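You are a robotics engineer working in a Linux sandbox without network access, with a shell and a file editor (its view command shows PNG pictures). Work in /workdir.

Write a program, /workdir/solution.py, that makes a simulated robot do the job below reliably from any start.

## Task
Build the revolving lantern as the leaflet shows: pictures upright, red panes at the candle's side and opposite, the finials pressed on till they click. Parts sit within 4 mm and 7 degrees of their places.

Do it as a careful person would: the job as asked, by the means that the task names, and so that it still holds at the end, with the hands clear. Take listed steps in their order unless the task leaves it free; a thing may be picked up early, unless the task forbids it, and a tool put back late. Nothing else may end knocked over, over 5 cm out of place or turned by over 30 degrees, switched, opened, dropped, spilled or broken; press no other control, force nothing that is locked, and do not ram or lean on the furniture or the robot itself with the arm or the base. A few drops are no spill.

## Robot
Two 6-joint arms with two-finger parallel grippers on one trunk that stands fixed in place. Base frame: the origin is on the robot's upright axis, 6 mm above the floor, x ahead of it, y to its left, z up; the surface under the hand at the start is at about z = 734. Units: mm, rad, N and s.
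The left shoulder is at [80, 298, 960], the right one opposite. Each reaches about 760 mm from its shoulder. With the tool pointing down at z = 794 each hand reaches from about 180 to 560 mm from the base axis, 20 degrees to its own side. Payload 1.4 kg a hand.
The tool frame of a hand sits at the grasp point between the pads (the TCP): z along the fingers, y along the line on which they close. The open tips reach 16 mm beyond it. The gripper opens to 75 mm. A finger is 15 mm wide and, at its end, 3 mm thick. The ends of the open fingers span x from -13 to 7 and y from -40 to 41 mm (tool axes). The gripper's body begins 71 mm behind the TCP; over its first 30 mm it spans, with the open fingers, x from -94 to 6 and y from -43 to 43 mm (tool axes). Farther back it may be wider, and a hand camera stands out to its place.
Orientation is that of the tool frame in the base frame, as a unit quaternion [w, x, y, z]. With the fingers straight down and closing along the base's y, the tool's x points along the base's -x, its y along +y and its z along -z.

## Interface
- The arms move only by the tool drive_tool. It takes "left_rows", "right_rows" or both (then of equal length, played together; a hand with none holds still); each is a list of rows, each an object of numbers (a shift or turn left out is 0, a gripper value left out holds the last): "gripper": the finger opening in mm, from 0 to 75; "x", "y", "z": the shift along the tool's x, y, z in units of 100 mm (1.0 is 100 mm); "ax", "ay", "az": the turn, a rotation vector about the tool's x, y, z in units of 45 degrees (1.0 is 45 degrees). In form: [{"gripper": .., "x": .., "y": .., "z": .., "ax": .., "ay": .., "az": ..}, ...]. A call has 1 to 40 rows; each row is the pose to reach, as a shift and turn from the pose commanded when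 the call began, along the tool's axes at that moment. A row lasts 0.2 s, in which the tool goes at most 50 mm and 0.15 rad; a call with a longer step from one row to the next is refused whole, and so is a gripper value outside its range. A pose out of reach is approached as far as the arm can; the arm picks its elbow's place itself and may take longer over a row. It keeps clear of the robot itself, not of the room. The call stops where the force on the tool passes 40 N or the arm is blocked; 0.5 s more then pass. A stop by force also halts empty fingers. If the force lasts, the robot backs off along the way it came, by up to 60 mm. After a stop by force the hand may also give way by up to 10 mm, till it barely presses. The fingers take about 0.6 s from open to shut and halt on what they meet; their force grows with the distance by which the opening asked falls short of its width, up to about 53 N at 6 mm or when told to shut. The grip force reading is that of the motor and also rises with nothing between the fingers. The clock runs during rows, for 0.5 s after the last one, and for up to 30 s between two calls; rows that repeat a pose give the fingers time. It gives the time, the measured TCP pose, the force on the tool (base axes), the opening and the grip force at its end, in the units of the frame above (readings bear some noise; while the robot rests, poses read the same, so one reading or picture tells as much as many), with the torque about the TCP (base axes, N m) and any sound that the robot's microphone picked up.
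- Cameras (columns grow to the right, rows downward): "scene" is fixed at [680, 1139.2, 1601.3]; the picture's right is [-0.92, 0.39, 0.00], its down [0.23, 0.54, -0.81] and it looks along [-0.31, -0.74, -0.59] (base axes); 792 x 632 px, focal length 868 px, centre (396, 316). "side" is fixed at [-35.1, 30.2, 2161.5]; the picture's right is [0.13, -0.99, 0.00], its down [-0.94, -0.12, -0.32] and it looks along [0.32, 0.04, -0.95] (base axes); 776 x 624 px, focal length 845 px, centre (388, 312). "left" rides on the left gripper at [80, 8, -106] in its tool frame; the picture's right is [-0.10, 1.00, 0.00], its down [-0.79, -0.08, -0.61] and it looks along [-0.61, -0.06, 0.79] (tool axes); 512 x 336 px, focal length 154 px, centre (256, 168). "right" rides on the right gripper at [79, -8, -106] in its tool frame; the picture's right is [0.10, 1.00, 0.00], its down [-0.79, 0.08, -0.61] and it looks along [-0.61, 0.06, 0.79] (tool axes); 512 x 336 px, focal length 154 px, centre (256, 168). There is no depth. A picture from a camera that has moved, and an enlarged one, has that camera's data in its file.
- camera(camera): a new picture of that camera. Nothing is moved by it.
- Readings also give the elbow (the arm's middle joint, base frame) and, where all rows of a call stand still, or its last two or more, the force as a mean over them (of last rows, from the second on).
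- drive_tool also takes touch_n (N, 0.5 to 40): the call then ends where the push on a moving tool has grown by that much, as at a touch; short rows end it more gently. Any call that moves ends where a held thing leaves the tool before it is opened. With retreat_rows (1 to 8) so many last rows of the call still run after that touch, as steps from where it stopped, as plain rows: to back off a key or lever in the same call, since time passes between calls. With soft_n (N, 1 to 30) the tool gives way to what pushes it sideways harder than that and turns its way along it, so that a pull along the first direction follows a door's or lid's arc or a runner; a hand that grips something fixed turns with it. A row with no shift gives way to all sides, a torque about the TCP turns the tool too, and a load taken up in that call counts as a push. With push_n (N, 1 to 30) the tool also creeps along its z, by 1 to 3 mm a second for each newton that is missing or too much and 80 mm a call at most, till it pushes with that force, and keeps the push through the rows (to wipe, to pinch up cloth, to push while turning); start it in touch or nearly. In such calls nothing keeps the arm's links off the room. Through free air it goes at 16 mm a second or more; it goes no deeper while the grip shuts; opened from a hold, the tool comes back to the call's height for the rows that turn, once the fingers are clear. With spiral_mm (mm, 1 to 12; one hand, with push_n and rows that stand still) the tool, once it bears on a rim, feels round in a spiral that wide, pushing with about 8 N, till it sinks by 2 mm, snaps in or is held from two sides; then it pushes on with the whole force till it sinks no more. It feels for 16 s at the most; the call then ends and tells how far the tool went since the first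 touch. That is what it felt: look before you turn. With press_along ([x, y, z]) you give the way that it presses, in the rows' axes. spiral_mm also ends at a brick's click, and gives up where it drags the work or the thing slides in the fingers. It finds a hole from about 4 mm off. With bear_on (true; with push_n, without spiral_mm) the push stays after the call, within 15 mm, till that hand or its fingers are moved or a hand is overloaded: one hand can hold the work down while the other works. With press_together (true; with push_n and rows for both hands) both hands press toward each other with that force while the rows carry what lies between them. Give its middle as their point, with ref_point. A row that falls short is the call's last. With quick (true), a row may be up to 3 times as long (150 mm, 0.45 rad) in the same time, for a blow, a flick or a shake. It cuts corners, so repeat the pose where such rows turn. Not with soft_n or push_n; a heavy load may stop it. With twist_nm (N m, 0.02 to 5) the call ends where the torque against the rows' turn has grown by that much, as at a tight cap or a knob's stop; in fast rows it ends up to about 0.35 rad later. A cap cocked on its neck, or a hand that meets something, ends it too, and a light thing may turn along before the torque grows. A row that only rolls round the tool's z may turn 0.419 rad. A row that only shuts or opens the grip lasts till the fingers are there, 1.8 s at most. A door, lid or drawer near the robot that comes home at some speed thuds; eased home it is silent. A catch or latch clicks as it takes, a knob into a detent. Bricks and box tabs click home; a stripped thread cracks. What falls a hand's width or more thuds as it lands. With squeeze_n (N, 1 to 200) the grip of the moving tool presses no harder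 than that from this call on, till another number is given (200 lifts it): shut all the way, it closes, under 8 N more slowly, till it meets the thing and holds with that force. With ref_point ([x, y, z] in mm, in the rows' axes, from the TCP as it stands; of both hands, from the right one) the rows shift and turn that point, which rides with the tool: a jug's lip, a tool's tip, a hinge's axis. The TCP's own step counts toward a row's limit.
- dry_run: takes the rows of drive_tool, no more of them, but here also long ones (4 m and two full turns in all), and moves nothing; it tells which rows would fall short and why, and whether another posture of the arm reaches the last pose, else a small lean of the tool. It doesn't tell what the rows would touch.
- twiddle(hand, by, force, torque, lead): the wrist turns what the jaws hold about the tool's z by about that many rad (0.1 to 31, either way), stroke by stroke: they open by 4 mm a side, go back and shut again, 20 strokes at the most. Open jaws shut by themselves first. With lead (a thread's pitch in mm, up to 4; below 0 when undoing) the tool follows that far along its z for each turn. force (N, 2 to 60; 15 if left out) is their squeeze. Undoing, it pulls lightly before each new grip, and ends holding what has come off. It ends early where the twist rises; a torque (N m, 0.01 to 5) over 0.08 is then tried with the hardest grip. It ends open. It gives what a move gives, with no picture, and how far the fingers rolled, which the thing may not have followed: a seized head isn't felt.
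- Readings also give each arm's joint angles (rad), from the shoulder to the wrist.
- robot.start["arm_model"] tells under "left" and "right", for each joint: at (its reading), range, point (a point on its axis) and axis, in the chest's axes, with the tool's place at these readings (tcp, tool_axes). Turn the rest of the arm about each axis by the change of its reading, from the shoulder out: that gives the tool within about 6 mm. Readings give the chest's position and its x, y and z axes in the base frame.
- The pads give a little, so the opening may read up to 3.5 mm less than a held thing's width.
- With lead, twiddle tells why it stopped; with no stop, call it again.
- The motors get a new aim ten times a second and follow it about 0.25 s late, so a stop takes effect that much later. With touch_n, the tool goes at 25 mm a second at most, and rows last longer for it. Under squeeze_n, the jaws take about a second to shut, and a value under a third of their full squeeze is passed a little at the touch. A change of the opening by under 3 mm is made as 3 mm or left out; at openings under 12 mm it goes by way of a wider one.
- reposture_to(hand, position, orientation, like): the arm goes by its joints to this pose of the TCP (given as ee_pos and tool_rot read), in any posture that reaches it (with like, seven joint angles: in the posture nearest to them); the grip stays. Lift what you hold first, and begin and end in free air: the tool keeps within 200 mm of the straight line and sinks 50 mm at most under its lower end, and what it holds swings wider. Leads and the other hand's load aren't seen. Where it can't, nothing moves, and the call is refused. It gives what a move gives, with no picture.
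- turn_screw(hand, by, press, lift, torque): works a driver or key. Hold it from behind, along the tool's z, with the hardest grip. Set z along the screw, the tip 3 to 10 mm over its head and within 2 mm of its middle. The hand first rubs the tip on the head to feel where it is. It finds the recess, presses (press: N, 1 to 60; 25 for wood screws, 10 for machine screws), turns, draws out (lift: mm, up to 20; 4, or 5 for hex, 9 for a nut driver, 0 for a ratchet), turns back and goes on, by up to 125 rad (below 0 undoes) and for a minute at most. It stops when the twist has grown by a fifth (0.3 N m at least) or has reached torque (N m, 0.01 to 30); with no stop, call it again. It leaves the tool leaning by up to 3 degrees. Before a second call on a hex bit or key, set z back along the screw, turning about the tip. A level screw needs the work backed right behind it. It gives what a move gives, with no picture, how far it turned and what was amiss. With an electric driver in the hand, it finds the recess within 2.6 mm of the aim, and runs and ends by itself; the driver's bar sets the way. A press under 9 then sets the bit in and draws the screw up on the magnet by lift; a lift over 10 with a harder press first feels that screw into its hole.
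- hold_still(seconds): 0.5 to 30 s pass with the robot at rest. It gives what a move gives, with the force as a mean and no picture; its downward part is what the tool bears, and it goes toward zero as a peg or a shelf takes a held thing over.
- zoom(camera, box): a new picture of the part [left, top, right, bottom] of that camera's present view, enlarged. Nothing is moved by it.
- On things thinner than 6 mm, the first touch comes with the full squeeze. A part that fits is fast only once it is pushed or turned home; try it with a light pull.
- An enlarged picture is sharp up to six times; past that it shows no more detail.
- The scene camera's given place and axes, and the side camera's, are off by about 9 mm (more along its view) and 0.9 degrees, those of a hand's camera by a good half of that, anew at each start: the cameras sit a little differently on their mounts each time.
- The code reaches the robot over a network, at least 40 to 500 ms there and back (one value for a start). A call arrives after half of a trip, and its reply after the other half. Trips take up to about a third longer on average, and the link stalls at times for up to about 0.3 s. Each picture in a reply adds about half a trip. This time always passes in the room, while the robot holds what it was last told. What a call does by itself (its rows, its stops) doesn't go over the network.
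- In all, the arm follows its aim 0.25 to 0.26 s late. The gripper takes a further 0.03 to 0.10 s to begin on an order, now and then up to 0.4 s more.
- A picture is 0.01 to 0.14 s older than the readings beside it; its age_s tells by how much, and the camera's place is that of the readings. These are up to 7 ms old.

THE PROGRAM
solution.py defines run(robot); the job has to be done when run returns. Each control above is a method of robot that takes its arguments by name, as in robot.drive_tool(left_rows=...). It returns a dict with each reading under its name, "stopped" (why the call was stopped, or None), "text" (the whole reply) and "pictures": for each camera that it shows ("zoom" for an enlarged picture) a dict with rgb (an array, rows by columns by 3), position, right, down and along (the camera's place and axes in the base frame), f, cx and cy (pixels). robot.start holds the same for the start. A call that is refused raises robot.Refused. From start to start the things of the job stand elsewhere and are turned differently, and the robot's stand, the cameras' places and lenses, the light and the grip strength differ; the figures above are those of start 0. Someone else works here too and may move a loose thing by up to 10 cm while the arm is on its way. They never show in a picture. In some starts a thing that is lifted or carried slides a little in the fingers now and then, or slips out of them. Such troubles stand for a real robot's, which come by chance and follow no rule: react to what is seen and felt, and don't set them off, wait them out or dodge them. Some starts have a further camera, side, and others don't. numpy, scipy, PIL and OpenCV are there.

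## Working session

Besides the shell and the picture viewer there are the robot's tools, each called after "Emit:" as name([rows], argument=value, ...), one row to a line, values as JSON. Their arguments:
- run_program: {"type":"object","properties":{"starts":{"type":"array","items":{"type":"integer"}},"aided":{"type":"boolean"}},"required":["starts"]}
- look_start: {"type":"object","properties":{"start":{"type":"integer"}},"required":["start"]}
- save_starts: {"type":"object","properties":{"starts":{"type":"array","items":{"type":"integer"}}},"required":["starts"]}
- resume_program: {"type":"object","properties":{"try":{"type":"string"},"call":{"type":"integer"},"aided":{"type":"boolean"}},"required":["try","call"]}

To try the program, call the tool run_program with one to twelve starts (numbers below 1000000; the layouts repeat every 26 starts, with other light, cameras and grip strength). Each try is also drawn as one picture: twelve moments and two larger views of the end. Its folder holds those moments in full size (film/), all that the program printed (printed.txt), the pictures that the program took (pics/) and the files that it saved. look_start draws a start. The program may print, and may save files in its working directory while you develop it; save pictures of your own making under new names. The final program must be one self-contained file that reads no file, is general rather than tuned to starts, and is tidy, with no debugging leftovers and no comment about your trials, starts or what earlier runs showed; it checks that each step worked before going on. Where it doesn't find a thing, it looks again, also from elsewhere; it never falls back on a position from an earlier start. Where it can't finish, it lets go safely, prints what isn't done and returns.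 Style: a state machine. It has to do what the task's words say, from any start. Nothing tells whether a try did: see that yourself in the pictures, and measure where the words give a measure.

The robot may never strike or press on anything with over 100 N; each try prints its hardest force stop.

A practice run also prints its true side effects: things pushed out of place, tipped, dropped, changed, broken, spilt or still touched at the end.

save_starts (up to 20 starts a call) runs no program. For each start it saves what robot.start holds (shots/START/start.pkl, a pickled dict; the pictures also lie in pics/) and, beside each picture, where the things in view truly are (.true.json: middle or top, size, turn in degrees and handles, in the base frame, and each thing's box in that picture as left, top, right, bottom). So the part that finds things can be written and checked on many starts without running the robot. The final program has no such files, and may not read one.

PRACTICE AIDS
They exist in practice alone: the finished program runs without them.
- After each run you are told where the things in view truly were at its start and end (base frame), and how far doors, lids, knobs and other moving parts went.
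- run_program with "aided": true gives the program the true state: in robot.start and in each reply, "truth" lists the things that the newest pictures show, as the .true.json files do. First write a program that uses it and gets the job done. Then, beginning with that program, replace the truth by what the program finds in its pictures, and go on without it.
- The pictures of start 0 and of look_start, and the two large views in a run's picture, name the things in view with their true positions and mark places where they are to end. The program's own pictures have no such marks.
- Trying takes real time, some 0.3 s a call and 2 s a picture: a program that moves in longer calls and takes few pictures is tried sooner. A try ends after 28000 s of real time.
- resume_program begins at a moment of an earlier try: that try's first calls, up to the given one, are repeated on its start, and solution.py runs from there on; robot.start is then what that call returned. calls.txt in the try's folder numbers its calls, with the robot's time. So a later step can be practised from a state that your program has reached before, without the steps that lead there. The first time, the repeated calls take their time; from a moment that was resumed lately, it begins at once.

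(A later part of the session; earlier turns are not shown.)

```bash
cd /workdir && cat src/30_arm.py
```

```text
# ---------------------------------------------------------------- the arms

STIFFNESS = np.array([80.0, 80, 80, 10, 10, 10])      # N m / rad
SAG = np.array([0, 0.8, 0.6, 2.5, 4, 2]) * 1e-3       # rad / N m, beyond the motors
PLAY = np.array([2.2, 0.3, 0, 0, 0.8, 0.7]) * 1e-3    # rad that a link trails its motor
FRICTION = np.array([3.5, 6, 4.3, 2.5, 4.5, 4.7]) * 1e-3      # rad that a motor trails its aim ...
FRICTION_BY_LOAD = np.array([0, 0.7, 0.5, 1, 1, 1]) * 1e-3    # ... and more for each N m
RUN_UP = np.array([8, 8, 8, 12, 12, 12]) * 1e-3       # rad that a joint must slide to trail by just that
WOBBLE = spread(0.5, 0.002)                           # what the calibration leaves unexplained

# Balls (x, y, z, radius) that fill a finger and the camera, in the tool's axes, and the links, in their own.
FINGER_BALLS = np.array([[x, r, z, r] for z, r, back, count in (
    (13, 2, -6, 3), (4, 2.5, -13, 3), (-6, 3.5, -21, 4), (-18, 5, -28, 4), (-33, 8, -38, 4), (-54, 12.5, -82, 5))
    for x in np.linspace(6.5 - r, back, count)])
CAMERA_BALLS = np.array([[90, 0, -120, 23], [60, 0, -122, 12], [35, 0, -120, 11], [10, 0, -118, 11]])
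LINK_BALLS = {
    1: np.array([[0, 0, z, 48] for z in (0, 65, 130, 195)]),
    2: np.array([[0, 0, 0, 55], [-50, 0, 40, 48], [-40, 0, 95, 42], [-28, 0, 145, 42], [-15, 0, 200, 42]]),
    3: np.array([[0, 0, 0, 45], [-35, 0, 30, 40], [-55, 0, 74, 40], [0, 0, 74, 42]]),
    6: np.array([[-44, 0, -115, 35], [-44, 0, -140, 36]] + [[x, y, -83, 15] for x in (-8, -32, -56, -80)
                                                           for y in (-30, 0, 30)])}


def finger_balls(opening):
    finger = FINGER_BALLS + [0, opening / 2, 0, 0]
    return np.vstack([finger, finger * [1, -1, 1, 1]])


class Linkage:
    """Joints: azimuth, shoulder, elbow (0 when straight), wrist pitch, wrist yaw, roll."""

    def __init__(self, start, side):
        model, used = start["arm_model"][side], [0, 1, 3, 4, 5, 6]
        chest = pose(Rotation.from_matrix(np.transpose(start["chest axes"])).as_matrix(), start["chest position"])
        points = apply(chest, np.array(model["point"])[used])
        axes = unit(np.array(model["axis"])[used] @ chest[:3, :3].T)
        self.first_pose = chest @ pose(Rotation.from_matrix(np.transpose(model["tool_axes"])).as_matrix(), model["tcp"])
        wrist = points[4] + axes[4] * ((points[5] - points[4]) @ axes[4])
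        self.root = np.r_[points[0, :2], points[1, 2]]
        self.lengths = norm(np.diff([self.root, *points[1:4], wrist], axis=0))
        self.tcp = -apply(inv(self.first_pose), wrist)
        self.first_q = self.joints(self.first_pose)[0]
        own_axes = [F[:3, k] for F, k in zip(self.frames(self.first_q), (2, 1, 1, 1, 0, 2))]
        self.sign = np.sign((own_axes * axes).sum(1))
        self.zero = self.first_q - self.sign * np.array(model["at"])[used]
        self.low, self.high = np.sort(self.zero + self.sign * np.array(model["range"])[used].T, axis=0)
        self.low[2] = 0.15

    def from_reading(self, angles):
        return self.zero + self.sign * np.delete(angles, 2)

    def frames(self, q, stretch=0.0):
        """The frames after each of the six joints, and the tool's."""
        out, upper, fore, hand = self.lengths + stretch
        q = np.moveaxis(q, -1, 0)
        steps = [shift(*self.root) @ turn("z", q[0]), shift(out) @ turn("y", q[1]),
                 shift(z=upper) @ turn("y", q[2]), shift(z=fore) @ turn("y", q[3]),
                 shift(z=hand) @ turn("x", q[4]), turn("z", q[5]), shift(*self.tcp)]
        return list(itertools.accumulate(steps, np.matmul))

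    def tool(self, q):
        return self.frames(q)[-1]

    def joints(self, T, stretch=0.0):
        """The joint angles for tool poses, and whether the links are long enough."""
        out, upper, fore, hand = self.lengths + stretch
        wrist = apply(T, -self.tcp) - self.root
        azimuth = np.arctan2(wrist[..., 1], wrist[..., 0])
        R = turn("z", -azimuth) @ T
        pitch = np.arctan2(R[..., 0, 2], R[..., 2, 2]) % (2 * PI)
        ahead = norm(wrist[..., :2]) - out - hand * np.sin(pitch)
        above = wrist[..., 2] - hand * np.cos(pitch)
        cosine = (ahead ** 2 + above ** 2 - upper ** 2 - fore ** 2) / (2 * upper * fore)
        elbow = np.arccos(np.clip(cosine, -1, 1))
        shoulder = np.arctan2(ahead, above) - np.arctan2(fore * np.sin(elbow), upper + fore * np.cos(elbow))
        q = [azimuth, shoulder, elbow, pitch - shoulder - elbow,
             -np.arcsin(np.clip(R[..., 1, 2], -1, 1)), np.arctan2(R[..., 1, 0], R[..., 1, 1])]
        return np.stack(q, -1), np.abs(cosine) < 1

    def jacobian(self, q, point=None):
        """The shift of a point on the tool, and the tool's turn, for each joint."""
        frames = self.frames(q)
        point = frames[-1][:3, 3] if point is None else point
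        axes = np.array([F[:3, k] for F, k in zip(frames, (2, 1, 1, 1, 0, 2))])
        return np.vstack([np.cross(axes, point - np.array(frames)[:6, :3, 3]).T, axes.T])

    def weight(self, q):
        """Roughly the torques (N m) that the arm's own weight puts on its joints."""
        frames = self.frames(q)
        p = [F[..., :3, 3] for F in frames]
        masses = [(1, 1.2, (p[1] + p[2]) / 2), (2, 1.0, (p[2] + p[3]) / 2),
                  (3, 0.5, apply(frames[4], [-40, 0, 0])), (5, 0.9, apply(frames[5], [15, 0, 79]))]
        torques = [sum(-9.81e-3 * kg * (np.cross(centre - p[j], UP) * frames[j][..., :3, k]).sum(-1)
                       for link, kg, centre in masses if link >= j)
                   for j, k in enumerate((2, 1, 1, 1, 0, 2))]
        return np.stack(torques, -1)


class Calibration:
    """The node that tells where the tool truly is for the motors' angles q."""

    SIGMA = np.r_[spread(2.5, 0.007),                       # the arm's footing
                  0.002, 0.005, 0.005, 0.04, 0.04, 0.04,    # the joints' zeros
                  1.0, 2.0, 2.0, 1.5,                       # the links' lengths
                  0.4, 0.5]                                 # the sag of arm and wrist

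    def __init__(self, belief, linkage):
        self.belief, self.linkage = belief, linkage
        self.value = np.zeros(len(self.SIGMA))
        self.index = belief.add(self, self.SIGMA)
        self.q = linkage.first_q
        self.side_of_play = np.zeros(6)
        self.known = (None, None)

    @staticmethod
    def stepped(value, step):
        return value + step

    def footing(self, value):
        """The zeros' errors turn the tool, but leave its place at the start about as it is read."""
        link = self.linkage
        undo = link.first_pose[:3, 3] - link.tool(link.first_q + value[6:12])[:3, 3]
        return shift(*(link.root + undo)) @ from_step(value[:6]) @ shift(*-link.root)

    def bend(self, q, value):
        sag = SAG * (1 + np.repeat(value[16:18], 3)) * self.linkage.weight(q)
        return value[6:12] + sag - PLAY * self.side_of_play

    def frames(self, q, value=None):
        value = self.value if value is None else value
        return self.footing(value) @ np.array(self.linkage.frames(q + self.bend(q, value), value[12:16]))

    def tool(self, q, value=None):
        return self.frames(q, value)[-1]

    def joints(self, T):
        q, reached = self.linkage.joints(inv(self.footing(self.value)) @ T, self.value[12:16])
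        return q - self.bend(q - self.value[6:12], self.value), reached

    def world(self):
        key = self.value.tobytes() + self.q.tobytes()
        if key != self.known[0]:
            self.known = (key, self.tool(self.q))
        return self.known[1]

    def motion(self):
        M, back = np.zeros((6, len(self.belief.cov))), inv(self.world())
        nudged = np.array([self.tool(self.q, self.value + d) for d in 1e-5 * np.eye(len(self.value))])
        M[:, self.index] = to_step(nudged @ back).T / 1e-5
        return M


class Arm:
    """Drives one arm so that its joints come to rest where they are wanted, in spite of friction."""

    def __init__(self, robot, belief, side):
        self.robot, self.side = robot, side
        self.linkage = Linkage(robot.start, side)
        self.calibration = Calibration(belief, self.linkage)
        self.hand = Node(belief, self.calibration, pose(), WOBBLE)
        self.told_mount = inv(self.linkage.first_pose) @ camera_pose(robot.start["pictures"][side])
        self.commanded = self.linkage.first_pose
        self.opening = robot.start[side + "_opening"]
        self.force = np.zeros(3)
        self.heard = ""
        self.held, self.held_width, self.load = None, 0.0, 0.0

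    @property
    def q(self):
        return self.calibration.q

    def tool(self, q=None):
        return self.hand.world() if q is None else self.calibration.tool(q) @ self.hand.value

    def joints(self, T):
        """The joint angles for true tool poses, and how far (rad) they are inside their limits."""
        q, reached = self.calibration.joints(T @ inv(self.hand.value))
        room = np.minimum(q - self.linkage.low, self.linkage.high - q).min(-1)
        return q, np.where(reached, room, -1.0)

    def body_balls(self, q):
        frames = self.calibration.frames(q)
        parts = [moved(frames[link], balls) for link, balls in LINK_BALLS.items()]
        return np.concatenate(parts + [moved(frames[-1], CAMERA_BALLS)], -2)

    def finger_balls(self, q, opening):
        return moved(self.tool(q), finger_balls(opening))

    def guard_balls(self, q, opening):
        """Balls round the fingers and the camera that the robot's own control keeps off its trunk."""
        return moved(self.linkage.tool(q), np.vstack([finger_balls(opening) + [0, 0, 0, 15], [82, 0, -119, 40]]))

    def fingers(self):
        """The fingers' shapes and their poses in the tool's axes."""
        return [(shape, shift(y=side * self.opening / 2)) for side, shape in FINGERS.items()]

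    def note_pose(self, T, q, sigma):
        """Takes in a read tool pose together with coarser joint angles."""
        near = self.linkage.tool(q)
        error = np.r_[T[:3, 3] - near[:3, 3], to_step(T @ inv(near))[3:]]
        scale = 1 / spread(0.15, 0.0015)
        J = self.linkage.jacobian(q) * scale[:, None]
        q = q + np.linalg.solve(J.T @ J + np.eye(6) / sigma ** 2, J.T @ (error * scale))
        moved, calibration = q - self.q, self.calibration
        calibration.side_of_play = np.clip(calibration.side_of_play + moved / PLAY[0], -1, 1)
        calibration.q = q
        self.hand.fade(0.95 * np.exp(-norm(moved) / 0.5), WOBBLE)

    def note(self, reply):
        self.note_pose(self.read_pose(reply), self.linkage.from_reading(reply[self.side + "_joint angles"]), 0.0006)
        self.opening = reply[self.side + "_opening"]
        self.force = np.array(reply.get(self.side + "_mean force", reply[self.side + "_ft_force"]))
        self.heard += reply["text"]

    def read_pose(self, reply):
        w, x, y, z = reply[self.side + "_tool_rot"]
        return pose(Rotation.from_quat([x, y, z, w]).as_matrix(), reply[self.side + "_ee_pos"])

    def anchor(self, reply):
        """Commands the pose that was read, so that it is known from where the next rows count."""
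        self.commanded = self.read_pose(reply)
        with contextlib.suppress(self.robot.Refused):
            self.note(self.robot.reposture_to(hand=self.side, position=reply[self.side + "_ee_pos"],
                                              orientation=reply[self.side + "_tool_rot"],
                                              like=reply[self.side + "_joint angles"]))

    def send(self, aims, opening=None):
        """Plays the motors' aims as rows."""
        targets = self.linkage.tool(np.array(aims))
        for begin in range(0, len(targets), 40):
            part = targets[begin:begin + 40]
            steps = to_step(inv(self.commanded) @ part) / spread(100, PI / 4)
            rows = [dict(zip(("x", "y", "z", "ax", "ay", "az"), map(float, step))) for step in steps]
            if opening is not None:
                rows[0]["gripper"] = float(np.clip(opening, 0, 75))
            reply = self.robot.drive_tool(**{self.side + "_rows": rows})
            self.note(reply)
            self.commanded = part[-1]
            if reply["stopped"] or "out of reach" in reply["text"]:
                self.anchor(reply)
                raise Trouble(reply["stopped"] or f"the {self.side} arm fell short of a pose")

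    def follow(self, path, opening=None, push=0.0):
        """Goes through joint angles, one a row, each aim leading by what friction and load take.

        push is the force (or one for each row) with which the tool is to press down.
        """
        path = np.array(path)
        at, way, aims = self.q, np.zeros(6), []
        friction = FRICTION + FRICTION_BY_LOAD * np.abs(self.linkage.weight(path))
        for q, drag, force in zip(path, friction, np.broadcast_to(push, len(path))):
            moves = np.abs(q - at) > 0.0005
            way, at = np.where(moves, np.sign(q - at), way), np.where(moves, q, at)
            aims.append(q + way * drag + (self.load - force) * self.levers(q) / STIFFNESS)
        aims = np.clip(aims, self.linkage.low, self.linkage.high)
        self.send(self.spaced(self.linkage.joints(self.commanded)[0], aims, 48, 0.145), opening)

    def levers(self, q):
        """The joints' torques (N m) for each N with which the hand lifts what it holds."""
        if self.held is None:
            return np.zeros(6)
        q = q + self.calibration.bend(q, self.calibration.value)
        return self.linkage.jacobian(q, apply(self.linkage.tool(q) @ self.held.value, self.held.shape.middle))[2] / 1000

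    def spaced(self, begin, corners, mm, rad):
        """Joint angles through the corners, such that no step of the tool exceeds mm or rad."""
        out = []
        for end in corners:
            for count in itertools.count(1):
                leg = np.linspace(begin, end, count + 1)
                T = self.linkage.tool(leg)
                steps = to_step(inv(T[:-1]) @ T[1:])
                if norm(steps[:, :3]).max() <= mm and norm(steps[:, 3:]).max() <= rad:
                    break
            out += list(leg[1:])
            begin = end
        return out

    def solve(self, poses):
        path, room = self.joints(poses)
        if room.min() < -0.05:
            raise Trouble(f"a pose is out of the {self.side} arm's reach")
        return path

    def glide(self, corners, opening=None):
        """Goes by the joints through the corners, slowing down at each."""
        path = [self.q]
        for end in corners:
            count = len(self.spaced(path[-1], [end], 42, 0.13))
            gone = np.cumsum([0.4, *np.ones(count - 1), 0.45, 0.15]) / count
            path += list(path[-1] + np.outer(gone, end - path[-1]))
        self.follow(path[1:], opening)

    def line(self, goal, mm):
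        """Moves the tool straight to a true pose, by mm a row."""
        step = to_step(inv(self.tool()) @ goal)
        count = int(max(norm(step[:3]) / mm, norm(step[3:]) / 0.1)) + 1
        self.follow(self.solve(between(self.tool(), goal, np.arange(1, count + 1) / count)))

    def stroke(self, top, bottom, settled):
        """Goes up to one true pose and straight down to another, in a way that repeats well.

        Joints that the stroke hardly turns get a run-up, which ends at the fraction settled of the way.
        """
        gone = np.linspace(0, 1, 9)
        path = self.solve(between(top, bottom, gone))
        travel = path[-1] - path[0]
        run_up = np.where(travel < -0.003, -1, 1) * np.maximum(RUN_UP - np.abs(travel) * settled, 0)
        path -= np.outer(ramp(gone, settled, 0), run_up)
        self.follow([*self.spaced(self.q, path[:1], 12, 0.1), *path])

    def press(self, force):
        """Presses down where the tool is, with a force that grows to so many N."""
        forces = np.r_[np.linspace(0, force, int(force / 3) + 2)[1:], force]
        self.follow([self.q] * len(forces), push=forces)

    def relax(self):
        """Aims the motors at where they are, so that the arm neither pushes nor lifts."""
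        self.load = 0.0
        self.follow([self.q])

    def clicked(self):
        return "snap" in self.heard or "click" in self.heard

    def grip(self, opening):
        self.send([self.linkage.joints(self.commanded)[0]], opening)


def camera_pose(picture):
    axes = np.transpose([picture["right"], picture["down"], picture["along"]])
    return pose(Rotation.from_matrix(axes).as_matrix(), picture["position"])
```

```bash
cd /workdir && cat src/40_shape.py src/45_parts.py src/60_plan.py
```

```text
# ---------------------------------------------------------------- shapes

class Shape:
    """A model: edges to fit, convex solids that hide things, and boxes to keep clear of."""

    STEP = 0.5

    def __init__(self):
        self.points, self.ways = np.zeros((0, 3)), np.zeros((0, 3))
        self.solids = np.zeros((0, 18, 4))
        self.cones = []
        self.prints = []
        self.corners = np.zeros((0, 3))
        self.boxes = np.zeros((0, 2, 3))
        self.probes = []

    def edge(self, a, b):
        points, ways = self.along(np.array(a, float), np.array(b, float))
        self.points, self.ways = np.vstack([self.points, points]), np.vstack([self.ways, ways])
        return self

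    def along(self, a, b):
        count = max(1, int(norm(b - a) / self.STEP) - 1)
        return np.linspace(a, b, count + 2)[1:-1], np.tile(unit(b - a), (count, 1))

    def loop(self, corners):
        for a, b in zip(corners, np.roll(corners, 1, 0)):
            self.edge(a, b)
        return self

    def printed(self, corners, normal):
        """A loop printed on a face, which shows only from the front."""
        self.prints.append((Shape().loop(corners), np.array(normal)))
        return self

    def ring(self, x, y, z, radius):
        points = circle(radius, 0, int(2 * PI * radius / self.STEP))
        self.points = np.vstack([self.points, points + [x, y, z]])
        self.ways = np.vstack([self.ways, np.cross(UP, points) / radius])
        return self

    def solid(self, corners):
        planes = np.unique(ConvexHull(corners).equations.round(5), axis=0)
        self.solids = np.concatenate([self.solids, np.resize(planes, (1, 18, 4))])
        self.corners = np.vstack([self.corners, corners])
        return self

    def block(self, x, y, half_x, half_y, low, high):
        foot, top = (rectangle(x, y, half_x, half_y, z) for z in (low, high))
        for a, b in zip(foot, top):
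            self.edge(a, b)
        return self.loop(foot).loop(top).solid(np.vstack([foot, top]))

    def lathe(self, *profile, smooth=False):
        """A body of revolution about z, from (z, radius) pairs."""
        for z, radius in () if smooth else profile:
            self.ring(0, 0, z, radius)
        for (z0, r0), (z1, r1) in zip(profile, profile[1:]):
            if z1 > z0:
                self.solid(np.vstack([circle(r0, z0, 16), circle(r1, z1, 16)]))
                self.cones.append((z0, r0, z1, r1))
        return self

    def bulk(self, x, y, half_x, half_y, low, high):
        box = [[x, y, (low + high) / 2], [half_x, half_y, (high - low) / 2]]
        self.boxes = np.concatenate([self.boxes, [box]])
        return self

    def looks(self, colour, points):
        """Says that a camera sees this colour in the direction of these points."""
        self.probes.append((colour, np.reshape(points, (-1, 3)).astype(float)))
        return self

    def middle(self):
        return (self.corners.min(0) + self.corners.max(0)) / 2

    def radius(self):
        return norm(self.corners - self.middle).max()

    def balls(self):
        """Balls (x, y, z, radius) that fill the boxes."""
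        out = []
        for middle, half in self.boxes:
            radius = min(half.min(), 20)
            axes = [np.linspace(radius - h, h - radius, int((h - radius) / 8 + 1.9)) for h in half]
            out += [[*(middle + place), radius] for place in itertools.product(*axes)]
        return np.array(out)

    def edges(self, eye):
        """Points and directions of all edges, with the round bodies' outlines as seen from the eye."""
        parts = [(self.points, self.ways)]
        parts += [(lines.points, lines.ways) for lines, normal in self.prints if unit(eye - self.middle) @ normal > 0.2]
        for z0, r0, z1, r1 in self.cones:
            cosine = (r0 + (r1 - r0) * (eye[2] - z0) / (z1 - z0)) / (norm(eye[:2]) + 1e-9)
            for side in (-1, 1) if abs(cosine) < 1 else ():
                rim = turn("z", np.arctan2(eye[1], eye[0]) + side * np.arccos(cosine))
                parts.append(self.along(*apply(rim, [[r0, 0, z0], [r1, 0, z1]])))
        return [np.vstack(part) for part in zip(*parts)]

    def hides(self, eye, points, grow):
        """Which of the points lie behind the solids, grown by some mm."""
        hidden = behind_balls(eye, points, np.r_[self.middle, self.radius + 2][None])
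        room = grow - self.solids[..., 3] - self.solids[..., :3] @ eye
        rate = np.einsum("nk,spk->nsp", points[hidden] - eye, self.solids[..., :3], optimize=True) + 1e-9
        t = room / rate
        hidden[hidden] = (np.where(rate < 0, t, 0).max(2) < np.where(rate > 0, t, 1).min(2)).any(1)
        return hidden


def rectangle(x, y, half_x, half_y, z):
    return np.array([[-1, -1, 0], [1, -1, 0], [1, 1, 0], [-1, 1, 0.0]]) * [half_x, half_y, 0] + [x, y, z]


def circle(radius, z, count):
    return apply(turn("z", np.arange(count) * 2 * PI / count), [radius, 0, z])


def behind_balls(eye, points, balls):
    rays, centres = points - eye, balls[:, :3] - eye
    reach = unit(rays) @ centres.T
    nearest = np.clip(reach, 0, norm(rays)[:, None])
    return (norm(centres) ** 2 - 2 * nearest * reach + nearest ** 2 < balls[:, 3] ** 2).any(1)


# ---------------------------------------------------------------- the parts, each standing on z = 0

QUARTERS = turn("z", np.arange(4) * PI / 2)
CORNERS = apply(QUARTERS, [56, 56, 0])[:, :2]
WELL = (0, -30)


def around(radius, z=0.0, count=12):
    return circle(radius, z, count)


def round_rectangle(half_x, half_y, z):
    corners = rectangle(0, 0, half_x, half_y, z)
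    return np.vstack(np.linspace(corners, np.roll(corners, 1, 0), 5)[:-1])


def on_axis(low, high, count):
    return np.outer(np.linspace(low, high, count), UP)


def base_shape():
    shape = Shape().block(0, 0, 76, 76, 0, 20).ring(*WELL, 20, 14.9).ring(0, 0, 20, 3.6).bulk(0, 0, 76, 76, 0, 20)
    for x, y in CORNERS:
        shape.loop(rectangle(x, y, 5.55, 5.55, 20))
    return shape.looks("red", round_rectangle(69, 69, 20)).looks("red", round_rectangle(25, 12, 20))


def frame_shape():
    shape = Shape()
    for x, y in CORNERS:
        shape.ring(x, y, 10, 4.2).ring(x, y, 0, 4.2)
    for half, z in itertools.product((44, 74), (0, 10)):
        shape.loop(rectangle(0, 0, half, half, z))
    for bar in (59, 0, 15, 74), (-59, 0, 15, 74), (0, 59, 74, 15), (0, -59, 74, 15):
        shape.solid(np.vstack([rectangle(*bar, 0), rectangle(*bar, 10)])).bulk(*bar, 0, 10)
    return shape.looks("red", round_rectangle(67, 67, 10)).looks("red", round_rectangle(50, 50, 10)).looks(
        "grey", round_rectangle(28, 28, 0))


def post_shape():
    shape = Shape().block(0, 0, 5, 5, 0.3, 14).lathe((138, 3.5), (159.5, 3.5), (161, 2), smooth=True).ring(0, 0, 160.4, 2.8)
    for x, y in CORNERS / 10:
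        shape.block(x, y, 3.3, 3.3, 14, 138)
    shape.solid(np.vstack([rectangle(0, 0, 5, 5, z) for z in (14, 138)]))
    return shape.bulk(0, 0, 9, 9, 0, 138).bulk(0, 0, 4, 4, 138, 161).looks("warm", on_axis(22, 134, 12))


def spindle_shape():
    shape = Shape().lathe((0.3, 2.6), (1.2, 3), (14, 3), (14, 9), (26, 9), (30, 3), (93, 3), (93, 6.5), (96, 6.5), (96, 3))
    shape.lathe((96, 3), (132.6, 3), (137, 1), smooth=True).ring(0, 0, 137, 1)
    return shape.bulk(0, 0, 9, 9, 0, 30).bulk(0, 0, 5, 5, 30, 137).looks("warm", on_axis(18, 130, 14))


def pane_shape():
    shape = Shape().block(0, 0, 50.6, 1.5, 0, 122).bulk(0, 0, 50.5, 1.5, 0, 122)
    for side in -1, 1:
        shape.printed(rectangle(0, 61, 43.9, 55.3, 1.5 * side)[:, [0, 2, 1]], [0, side, 0])
    return shape.looks("vivid", round_rectangle(40, 42, 0)[:, [0, 2, 1]] + 72 * UP)


def candle_shape():
    shape = Shape().lathe((0, 14), (30, 14)).lathe((30, 2), (34, 3.5), (46, 0.4), smooth=True)
    shape.bulk(0, 0, 13, 13, 0, 30).bulk(0, 0, 3, 3, 30, 46)
    return shape.looks("warm", on_axis(32, 39, 3)).looks("grey", around(11, 22))


def wheel_shape():
    shape = Shape().lathe((0, 35.5), (40.7, 35.5)).lathe((40.7, 7.4), (66, 7.4)).ring(0, 0, 66, 3.6)
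    shape.bulk(0, 0, 34, 34, 0, 43).bulk(0, 0, 7, 7, 43, 66)
    return shape.looks("red", on_axis(47, 61, 4)).looks("grey", around(28, 30)).looks("patterned", around(30, 38))


def finial_shape():
    shape = Shape().lathe((0, 9), (12, 9)).lathe((12, 9), (16, 9.5), (21, 7), (26, 2), smooth=True)
    shape.ring(0, 0, 0, 5).ring(0, 0, 26, 2).bulk(0, 0, 9, 9, 0, 25)
    return shape.looks("warm", [*around(5, 4, 4), *around(5, 15, 4), 21 * UP])


def post_rack_shape():
    shape = Shape().block(0, 0, 135, 25, 0, 22).bulk(0, 0, 135, 25, 0, 22)
    return shape.looks("wood", round_rectangle(128, 18, 22))


def pane_rack_shape():
    shape = Shape().block(0, 0, 60, 70, 0, 8).bulk(0, 0, 60, 70, 0, 8)
    for y in PANE_SLOTS:
        shape.block(0, y - 5.6, 45, 3.2, 8, 31.3).block(0, y + 5.6, 45, 3.2, 8, 31.3).bulk(0, y, 45, 9, 8, 31.3)
    return shape.looks("wood", round_rectangle(54, 64, 8))


def leaflet_shape():
    """The leaflet on its stand; its foot runs along y and it leans back toward +x."""
    slope = np.array([0.53, 0, 0.848])

    def spots(ys, heights):
        return [[0, y, 0] + s * slope for y in ys for s in heights]

    shape = Shape().loop(spots([210], [0, 297]) + spots([-210], [297, 0]))
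    shape.solid(spots([-210, 210], [0, 297]) + [[190, -210, 0], [190, 210, 0]])
    for y in range(-200, 201, 80):
        shape.edge(*spots([y], [10, 262]))
    for z in range(0, 250, 32):
        shape.bulk(95 + z * 0.31, 0, 95 - z * 0.31, 210, z, z + 30)
    columns = np.arange(-160, 161, 80)
    shape.looks("tinted", spots([*columns - 20, *columns + 20], [35, 70]))
    return shape.looks("grey", spots(columns + 12, [102, 143, 232])).looks("tinted", spots(columns - 16, [172]))


def finger_shape(side):
    """One finger in the tool's axes, with its pad in the plane y = 0."""
    mirror = np.array([1, side, 1])
    tip, knee, root = mirror * [[6, 2.9, 13.5], [6.1, 7.7, -13.7], [6.1, 25, -55]]
    pad = mirror * [[6, 0, 13.6], [-7.7, 0, 13], [-46, 1.2, -34.6], [-75, 2, -66], [6, 2, -66]]
    shape = Shape().edge(tip, knee).edge(knee, root).edge(pad[0], tip).edge(pad[0], pad[1]).edge(pad[1], pad[2])
    shape.solid([*pad[:3], pad[4], tip, knee, mirror * [-7.7, 2.5, 13]])
    return shape.solid([knee, root, [6, 0, -13.7], *pad[2:], mirror * [-75, 10, -66]])


def outline_shape():
    """The room that the finished lantern will take."""
    return Shape().bulk(0, 0, 80, 80, 0, 146)


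def trunk_shape():
    shape = Shape()
    for box in (0, 0, 155, 430, 770, 843), (0, 0, 32, 32, 843, 1500), (60, 298, 50, 50, 843, 982), (60, -298, 50, 50, 843, 982):
        shape.block(*box).bulk(*box)
    return shape


FINGERS = {side: finger_shape(side) for side in (-1, 1)}
WELL_RIM = Shape().ring(*WELL, 20, 14.9).solid(np.vstack([rectangle(0, 0, 76, 76, z) for z in (0, 20)]))
POST_SLOTS = (-55, 0, 55, 110)
PANE_SLOTS = (-54, -18, 18, 54)
PANE_GROUND = np.array([[x, 0, z] for x in range(-36, 37, 8) for z in range(44, 109, 8) if abs(x) > 30 or z > 95])


# ---------------------------------------------------------------- planning

def grips_at(places, headings, leans, best_lean):
    """Tool poses for all combinations of the places, headings and leans (degrees), and their costs."""
    index, heading, lean = grid(np.arange(len(places)), headings, np.radians(leans))
    return pose(None, np.array(places)[index]) @ pointing(heading, lean), 3 * (lean - np.radians(best_lean)) ** 2 + 0.3 * (index > 0)


ALL_WAYS = np.arange(24) * PI / 12
SQUARE_WAYS = np.arange(4) * PI / 2
FINGER_EDGE = np.array([[6, 0, 15], [-7.5, 0, 15], [-46, 0, -34]])
HOVER = 22.0        # a part is brought this far over its seat's rim before it is lowered


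@dataclasses.dataclass(eq=False)
class Handling:
    """How a thing is taken: the width between the pads, the gap to leave, the way to lift, tool poses on it."""
    width: float
    gap: float
    lift: float
    grips: np.ndarray
    costs: np.ndarray
    skews: typing.Any = 0.0     # open jaws may come askew; they turn the thing on the table as they shut

    def entries(self):
        pivots = pose(None, apply(self.grips, 10 * UP))
        return pivots @ turn("z", self.skews) @ inv(pivots) @ self.grips


def low_grips(thing, height, clear=2):
    """Grips with the fingertips at that height of a thing's axis, and so far clear of what it rests on."""
    world = thing.world()
    heading, most = np.arctan2(world[1, 2], world[0, 2]), 25 if isinstance(thing.parent, Thing) else 49
    ways = ([heading, heading + PI], range(-32, 49, 8)) if tilt_of(world) > 0.8 else (ALL_WAYS, range(0, most, 8))
    grips, costs = grips_at([apply(world, height * UP)], *ways, 15)
    bank, k = grid([0, -0.2, 0.2] if tilt_of(world) > 0.8 else [0], np.arange(len(grips)))
    grips = world @ turn("z", bank) @ inv(world) @ grips[k] @ shift(z=-10)
    short = thing.corners()[:, 2].min() + clear + 12 * np.abs(bank) - apply(grips, FINGER_EDGE)[..., 2].min(1)
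    return inv(world) @ shift(z=np.maximum(short, 0)) @ grips, costs[k] / 2 + 15 * np.abs(bank)


def handling(thing):
    """The ways to take a thing as it now stands or lies."""
    lying = tilt_of(thing.world()) > 0.8
    if thing.name == "finial":
        return Handling(18.5, 20, 45, *(low_grips(thing, 12) if lying else low_grips(thing, 9, 5)))
    if thing.name == "post":
        upright = grips_at([116 * UP, 128 * UP], SQUARE_WAYS, range(-30, 76, 7), 30)
        return Handling(18, 26, 45, *(low_grips(thing, 105) if lying else upright))
    if thing.name == "spindle":
        upright = grips_at([116 * UP], ALL_WAYS, range(0, 76, 10), 30)
        return Handling(6, 26, 45, *(low_grips(thing, 70) if lying else upright))
    if thing.name == "candle":
        upright = grips_at([28 * UP], ALL_WAYS, range(0, 46, 9), 20)
        return Handling(28, 24, 45, *(low_grips(thing, 21) if lying else upright))
    if thing.name == "vane wheel":
        return Handling(14.8, 26, 45, *grips_at([63.5 * UP], ALL_WAYS, range(0, 61, 6), 30))
    if thing.name == "pane":
        places = [[x, 0, 112] for x in (0, -20, 20)]
        return Handling(3, 20, 55, *grips_at(places, SQUARE_WAYS[::2], range(-30, 61, 10), 20))
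    if thing.name == "top frame":
        grips, costs = grips_at([[0, 59, 17]], SQUARE_WAYS[::2], range(-20, 41, 10), 20)
        return Handling(30, 22, 45, (QUARTERS[:, None] @ grips).reshape(-1, 4, 4), np.tile(costs, 4))
    if thing.name == "pane rack":
        places = [[x, y, 32] for x in (-20, -46) for y in (PANE_SLOTS[0], PANE_SLOTS[-1])]
        grips, costs = grips_at(places, [0], (10, 25, 40, 50, 54), 30)
        return Handling(17.6, 17, 30, (QUARTERS[::2, None] @ grips).reshape(-1, 4, 4), np.tile(costs, 2))
    grips, costs = grips_at([[0, -59, 12.5]], SQUARE_WAYS[::2], (0, 10, 20, 30), 10)
    return Handling(33, 15, 35, grips @ shift(3, 0, -14), costs)


def towing(pane):
    """The ways to take the pane rack by a pane in it, while its rails can't be gripped."""
    grips, costs = grips_at([[0, 0, 112], [-42, 0, 104], [42, 0, 104]], SQUARE_WAYS[::2], range(0, 71, 14), 30)
    k, skews = grid(np.arange(len(grips)), np.linspace(-0.72, 0.72, 13))
    upright = shift(*apply(pane.value, 110 * UP) - 110 * UP)
    return Handling(3, 36, 40, upright @ grips[k], costs[k] + 12 * np.abs(skews), skews)


def hooking():
    """The ways to put shut fingertips into the base's well."""
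    grips, costs = grips_at([[*WELL, 11]], ALL_WAYS, (15, 25, 35), 25)
    return Handling(0, 0, 25, grips @ shift(z=-16), costs)


@dataclasses.dataclass(eq=False)
class Seat:
    """A place for a thing on a node. All its poses will do, each at its cost."""
    name: str
    on: Node
    poses: np.ndarray
    costs: typing.Any = 0.0
    rims: tuple = ()        # the heights over the seat at which the part can catch on its way in
    tip: float = 0.0        # the height on the part of what has to be aimed best
    spare: float = 0.0      # the last of the way, which the fingers can't go
    sliding: bool = False   # the thing is slid there in a straight line
    part: Thing = None
    unsnapped: bool = False     # a snap fit that has yet to click

    @property
    def depth(self):
        return max(self.rims, default=0)

    def where(self):
        return self.on.world() @ self.poses[0]

    def goals(self):
        return shift(z=self.spare) @ self.on.world() @ self.poses

    def holds(self, part):
        """Whether a part sits here well within what the job allows, or ready to be snapped on."""
        off, proud = inv(self.where()) @ part.world(), 5 * self.unsnapped
        x, y, z = apply(off, part.shape.middle) - part.shape.middle
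        return np.hypot(x, y) < 3.2 and -3.2 < z < 3.2 + proud and tilt_of(off) < 0.11 + proud / 40

    def take(self, part):
        """From now on the part counts as a piece of the lantern."""
        self.part = part
        if not self.unsnapped:
            part.put(self.on, self.where(), spread(0.4, 0.004))
            part.firm = True


@dataclasses.dataclass(eq=False)
class Transfer:
    """An arm, which of the grips on a thing it takes, and the pose in which it brings the thing to a seat."""
    cost: float
    arm: Arm
    thing: Thing
    how: Handling
    choice: int
    seat: Seat = None
    place: np.ndarray = None

    @property
    def grip(self):
        return self.how.grips[self.choice]

    @property
    def entry(self):
        return self.how.entries[self.choice]

    def goal(self):
        return self.seat.on.world() @ self.place

    def cameras(self):
        return [self.arm.other.camera, self.arm.camera] if self.seat.rims else [self.arm.camera]


def first(transfers):
    return next(filter(None, transfers), None)


def cheapest(transfers):
    return min(filter(None, transfers), key=lambda transfer: transfer.cost, default=None)


@contextlib.contextmanager
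def imagined(arm, q):
    real, arm.calibration.q = arm.q, q
    try:
        yield
    finally:
        arm.calibration.q = real


@contextlib.contextmanager
def supposed(things, there):
    """Plans as if the things were there, or as if they were not."""
    real = [thing.solid for thing in things]
    for thing in things:
        thing.solid = there
    try:
        yield
    finally:
        for thing, solid in zip(things, real):
            thing.solid = solid


def ball_gap(a, b):
    return (norm(a[..., :, None, :3] - b[..., None, :, :3]) - a[..., :, None, 3] - b[..., None, :, 3]).min((-1, -2))


class Planner:
    """Chooses grips, ways and viewpoints that the arms reach without touching anything."""

    def __init__(self, scene):
        self.scene = scene
        self.random = np.random.default_rng(1)
        self.daring = 0.0       # from 0 to 1: how much of the usual margins may be given up

    def gaps(self, balls, but=(), floors=(), table=0.0):
        """The distances from the balls to the table and each thing. Table and floors count as that much lower."""
        return [(balls[..., 2] - balls[..., 3]).min(-1) - self.scene.table_z() + table] + [
            thing.gap(balls) + table * (thing in floors) for thing in self.scene.things if thing.solid and thing not in but]

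    def gap(self, balls, but):
        """The least distance from the balls to the things."""
        return np.min(self.gaps(balls, but)[1:], 0)

    def clearances(self, arm, q, opening, load=None, gripped=(), beside=()):
        """The gaps (mm) between the parts of the arm and all else. load is a thing and its pose in the tool's axes.

        The fingers may touch the things in gripped, and the load those in beside.
        """
        scene, body, fingers = self.scene, arm.body_balls(q), arm.finger_balls(q, opening)
        upper, carried = len(LINK_BALLS[1]), scene.family(load[0]) if load else []
        hand = np.concatenate([body[..., -len(CAMERA_BALLS) - len(LINK_BALLS[6]):, :], fingers[..., ::4, :]], -2)
        gaps = [*self.gaps(body[..., upper:, :], carried, table=4), ball_gap(hand, body[..., :upper + 4, :]) + 8,
                *self.gaps(fingers, [*carried, *gripped], (scene.base, scene.frame), 12),
                scene.trunk.gap(arm.guard_balls(q, opening))]
        if load:
            balls = moved(arm.tool(q) @ load[1], load[0].shape.balls)
            gaps += [*self.gaps(balls, [*carried, *beside], table=15), ball_gap(balls, body[..., :upper, :])]
        return gaps

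    def clearance(self, *posture, **options):
        return np.min(self.clearances(*posture, **options), 0)

    def all_balls(self, arm, q, load=None):
        parts = [arm.body_balls(q), arm.finger_balls(q, arm.opening)[..., ::2, :]]
        return np.concatenate(parts + ([moved(arm.tool(q) @ load[1], load[0].shape.balls)] if load else []), -2)

    def way(self, arm, goal, opening, margin=18.0):
        """Corners, as joint angles, of a short free way to the goal."""
        load = arm.held and (arm.held, arm.held.value)
        other, ends = self.all_balls(arm.other, arm.other.q), np.array([arm.q, goal])

        def room(q):
            return np.array([*self.clearances(arm, q, opening, load), ball_gap(self.all_balls(arm, q, load), other) - 15])

        raised, inside = arm.joints((shift(z=[40, 80, 140, 200])[:, None] @ arm.tool(ends)).reshape(-1, 4, 4))
        others = ends[0] + self.random.uniform(-0.1, 1.1, (160, 1)) * (ends[1] - ends[0])
        others += self.random.normal(size=(160, 6)) * 0.15 + self.random.uniform(size=(160, 2)) @ [
            [0, -0.9, 0.6, 0.1, 0, 0], [0, 0, -0.6, 0.3, 0, 0]]
        nodes = np.vstack([raised[inside > 0.05], np.clip(others, arm.linkage.low + 0.15, arm.linkage.high - 0.15)])
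        nodes = np.vstack([ends, nodes[room(nodes).min(0) > margin + 8]])
        levers, at_ends = np.array([400, 400, 330, 220, 170, 110]), room(ends)
        lengths = norm((nodes[:, None] - nodes) * levers) + 40
        for _ in range(250):
            before, route = dijkstra(lengths, indices=1, return_predecessors=True)[1], [0]
            while before[route[-1]] >= 0:
                route.append(before[route[-1]])
            if route[-1] != 1:
                break
            for a, b in zip(route, route[1:]):
                leg = np.linspace(nodes[a], nodes[b], int(lengths[a, b] / 14))
                needed = (at_ends[:, None] - 4 + 0.1 * norm((leg[:, None] - ends) * levers)).min(2)
                if (room(leg) < np.minimum(margin, needed)).any():
                    lengths[a, b] = lengths[b, a] = 0
                    break
            else:
                return nodes[route[1:]]
        raise NoWay(f"the {arm.side} arm has no free way")

    def strain(self, arm, tools, rise):
        """Joint angles at the tool poses and above them, and a cost for being near the arm's limits."""
        q, inside = arm.joints(shift(z=np.linspace(0, rise, 3))[:, None] @ tools)
        cost = 4 * ramp(inside, 0.35, 0) ** 2 + 2 * ramp(q[..., 2], 1.0, 0.2) ** 2 + 0.5 * q[..., 4] ** 2 + 0.1 * q[..., 5] ** 2
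        cost += 6 * ramp(tools[..., 2, 2], -0.55, 0)
        return q, np.where((inside > 0.08 - 0.07 * self.daring) & (np.abs(q[..., 4]) < 1.3), cost, np.inf).max(0)

    def crowding(self, clearance):
        return np.where(clearance > 3 - 4 * self.daring, 9 * ramp(clearance, 14, -2) ** 2, np.inf)

    def grip_costs(self, arm, thing, how):
        """The cost of taking a thing by each of its grips; infinite where the arm can't."""
        q, costs = self.strain(arm, thing.world() @ how.entries, how.lift)
        costs += how.costs
        usable = np.flatnonzero(np.isfinite(costs))
        if len(usable):
            room = self.clearance(arm, q[:, usable], how.width + how.gap, gripped=[thing]).min(0)
            if np.any(how.skews):
                swung = moved(thing.world() @ how.entries[usable] @ inv(how.grips[usable]), thing.shape.balls)
                room = np.minimum(room, self.gap(swung, self.scene.family(thing)))
            costs[usable] += self.crowding(room) + self.random.uniform(0, 0.1, len(usable))
        return costs

    def delivery(self, arm, thing, how, costs, seat):
        """The best of an arm's grips and a seat's turns for lowering a thing into it, if any will do."""
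        grip, goal = grid(np.flatnonzero(np.isfinite(costs)), np.arange(len(seat.poses)))
        if len(grip) == 0:
            return None
        q, total = self.strain(arm, seat.goals()[goal] @ how.grips[grip], seat.depth + HOVER)
        total += costs[grip] + np.broadcast_to(seat.costs, len(seat.poses))[goal]
        order, best = np.argsort(total)[:min(1500, np.isfinite(total).sum())], None
        for begin in range(0, len(order), 60):
            batch = order[begin:begin + 60]
            if best and total[batch[0]] > best.cost - 0.3:
                break
            load, postures = (thing, inv(how.grips[grip[batch]])), q[:, batch]
            if seat.sliding:
                ways = np.stack([between(thing.world(), T, np.linspace(0.1, 0.9, 7)) for T in seat.goals()[goal[batch]]], 1)
                postures = np.concatenate([postures, arm.joints(ways @ how.grips[grip[batch]])[0]])
            room = self.clearance(arm, postures, how.width + 14, load, beside=self.scene.family(seat.on)).min(0)
            cost = total[batch] + self.crowding(room)
            if np.isfinite(cost.min()):
                k = batch[cost.argmin()]
                best = cheapest([best, Transfer(cost.min(), arm, thing, how, grip[k], seat, seat.poses[goal[k]])])
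        return best

    def transfer(self, thing, seat, how=None):
        """The best way to take a thing from where it is to a seat, if there is one."""
        how = how or handling(thing)
        return cheapest(self.delivery(arm, thing, how, self.grip_costs(arm, thing, how), seat) for arm in self.scene.arms)

    def onward(self, arm, seat):
        """The best way to bring what an arm holds to a seat, if there is one."""
        how = Handling(arm.opening, 0, 0, inv(arm.held.value)[None], np.zeros(1))
        return self.delivery(arm, arm.held, how, how.costs, seat)

    def prospects(self, thing, poses, seat):
        """For each pose to which a thing might be shifted: what it would cost to bring it on to the seat."""
        how, best = handling(thing), np.full(len(poses), np.inf)
        for arm, k in itertools.product(self.scene.arms, self.random.permutation(len(how.grips))[:45]):
            plan = self.delivery(arm, thing, how, np.where(np.arange(len(how.grips)) == k, how.costs, np.inf), seat)
            if plan:
                q, cost = self.strain(arm, poses @ plan.grip, how.lift)
                better = np.flatnonzero(plan.cost + cost < best)
                if len(better) and thing.parent is self.scene.table:
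                    with supposed([thing], there=False):
                        cost[better] += self.crowding(self.clearance(arm, q[0, better], how.width + how.gap) - 2)
                best = np.minimum(best, plan.cost + cost)
        return best

    def viewpoint(self, arm, points, but=(), across=None, busy=None, distance=260, roll=0.8, margin=30):
        """Joint angles from which the arm's camera sees the points.

        It looks across the given direction, and keeps away from the other arm's postures in busy.
        """
        low, high = np.transpose([[-1.5, 1.5], [-0.7, 1.1], [0.7, 2.4], [-0.2, 1.2], [-0.7, 0.7], [-roll, roll]])
        q = self.random.uniform(low, high, (6000, 6))
        q[:, 3] = PI - q[:, 1:4].sum(1)
        q = q[((q > arm.linkage.low + 0.1) & (q < arm.linkage.high - 0.1)).all(1)]
        if across is not None:
            q[0] = arm.q
        eyes, whole = arm.tool(q) @ arm.camera.value, arm.camera.whole
        target = apply(inv(eyes), points.mean(0))
        sight = unit(points.mean(0) - eyes[:, :3, 3])
        cost = np.log(norm(target) / distance) ** 2 * 6 + 0.25 * norm(q - arm.q) * (across is not None)
        cost += 20 * ramp((np.abs(whole.pixels(target) - whole.centre) / whole.size).max(1), 0.3, 0.5) ** 2
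        if across is None:
            cost += 4 * ramp(sight[:, 2], -0.6, 0) + self.random.uniform(0, 2, len(q))
        else:
            cost += 5 * (unit(sight[:, :2]) @ unit(across[:2])) ** 4 + 6 * (sight[:, 2] + 0.45) ** 2
        busy, best = np.array([arm.other.q] if busy is None else [*busy, arm.other.q]), (np.inf, None)
        others = [self.all_balls(arm.other, at) + [0, 0, 0, 20] for at in busy] + [np.c_[points, np.full(len(points), 30)]]
        for batch in np.split(np.argsort(cost)[:1500], 15):
            if cost[batch[0]] > best[0] - 1:
                break
            balls = self.all_balls(arm, q[batch])
            room = np.min([ball_gap(balls, other) for other in others] + [self.clearance(arm, q[batch], 75)], 0)
            for k in batch[room > margin][:25]:
                with imagined(arm, q[k]), imagined(arm.other, busy[0]):
                    seen = apply(inv(arm.camera.world()), points)
                    hidden = ~whole.shows(seen) | self.scene.screen(arm.camera, but)(seen)
                best = min(best, (cost[k] + 8 * hidden.mean(), k))
        if best[1] is None:
            raise NoWay(f"the {arm.side} camera has no place to look from")
        return q[best[1]]
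```

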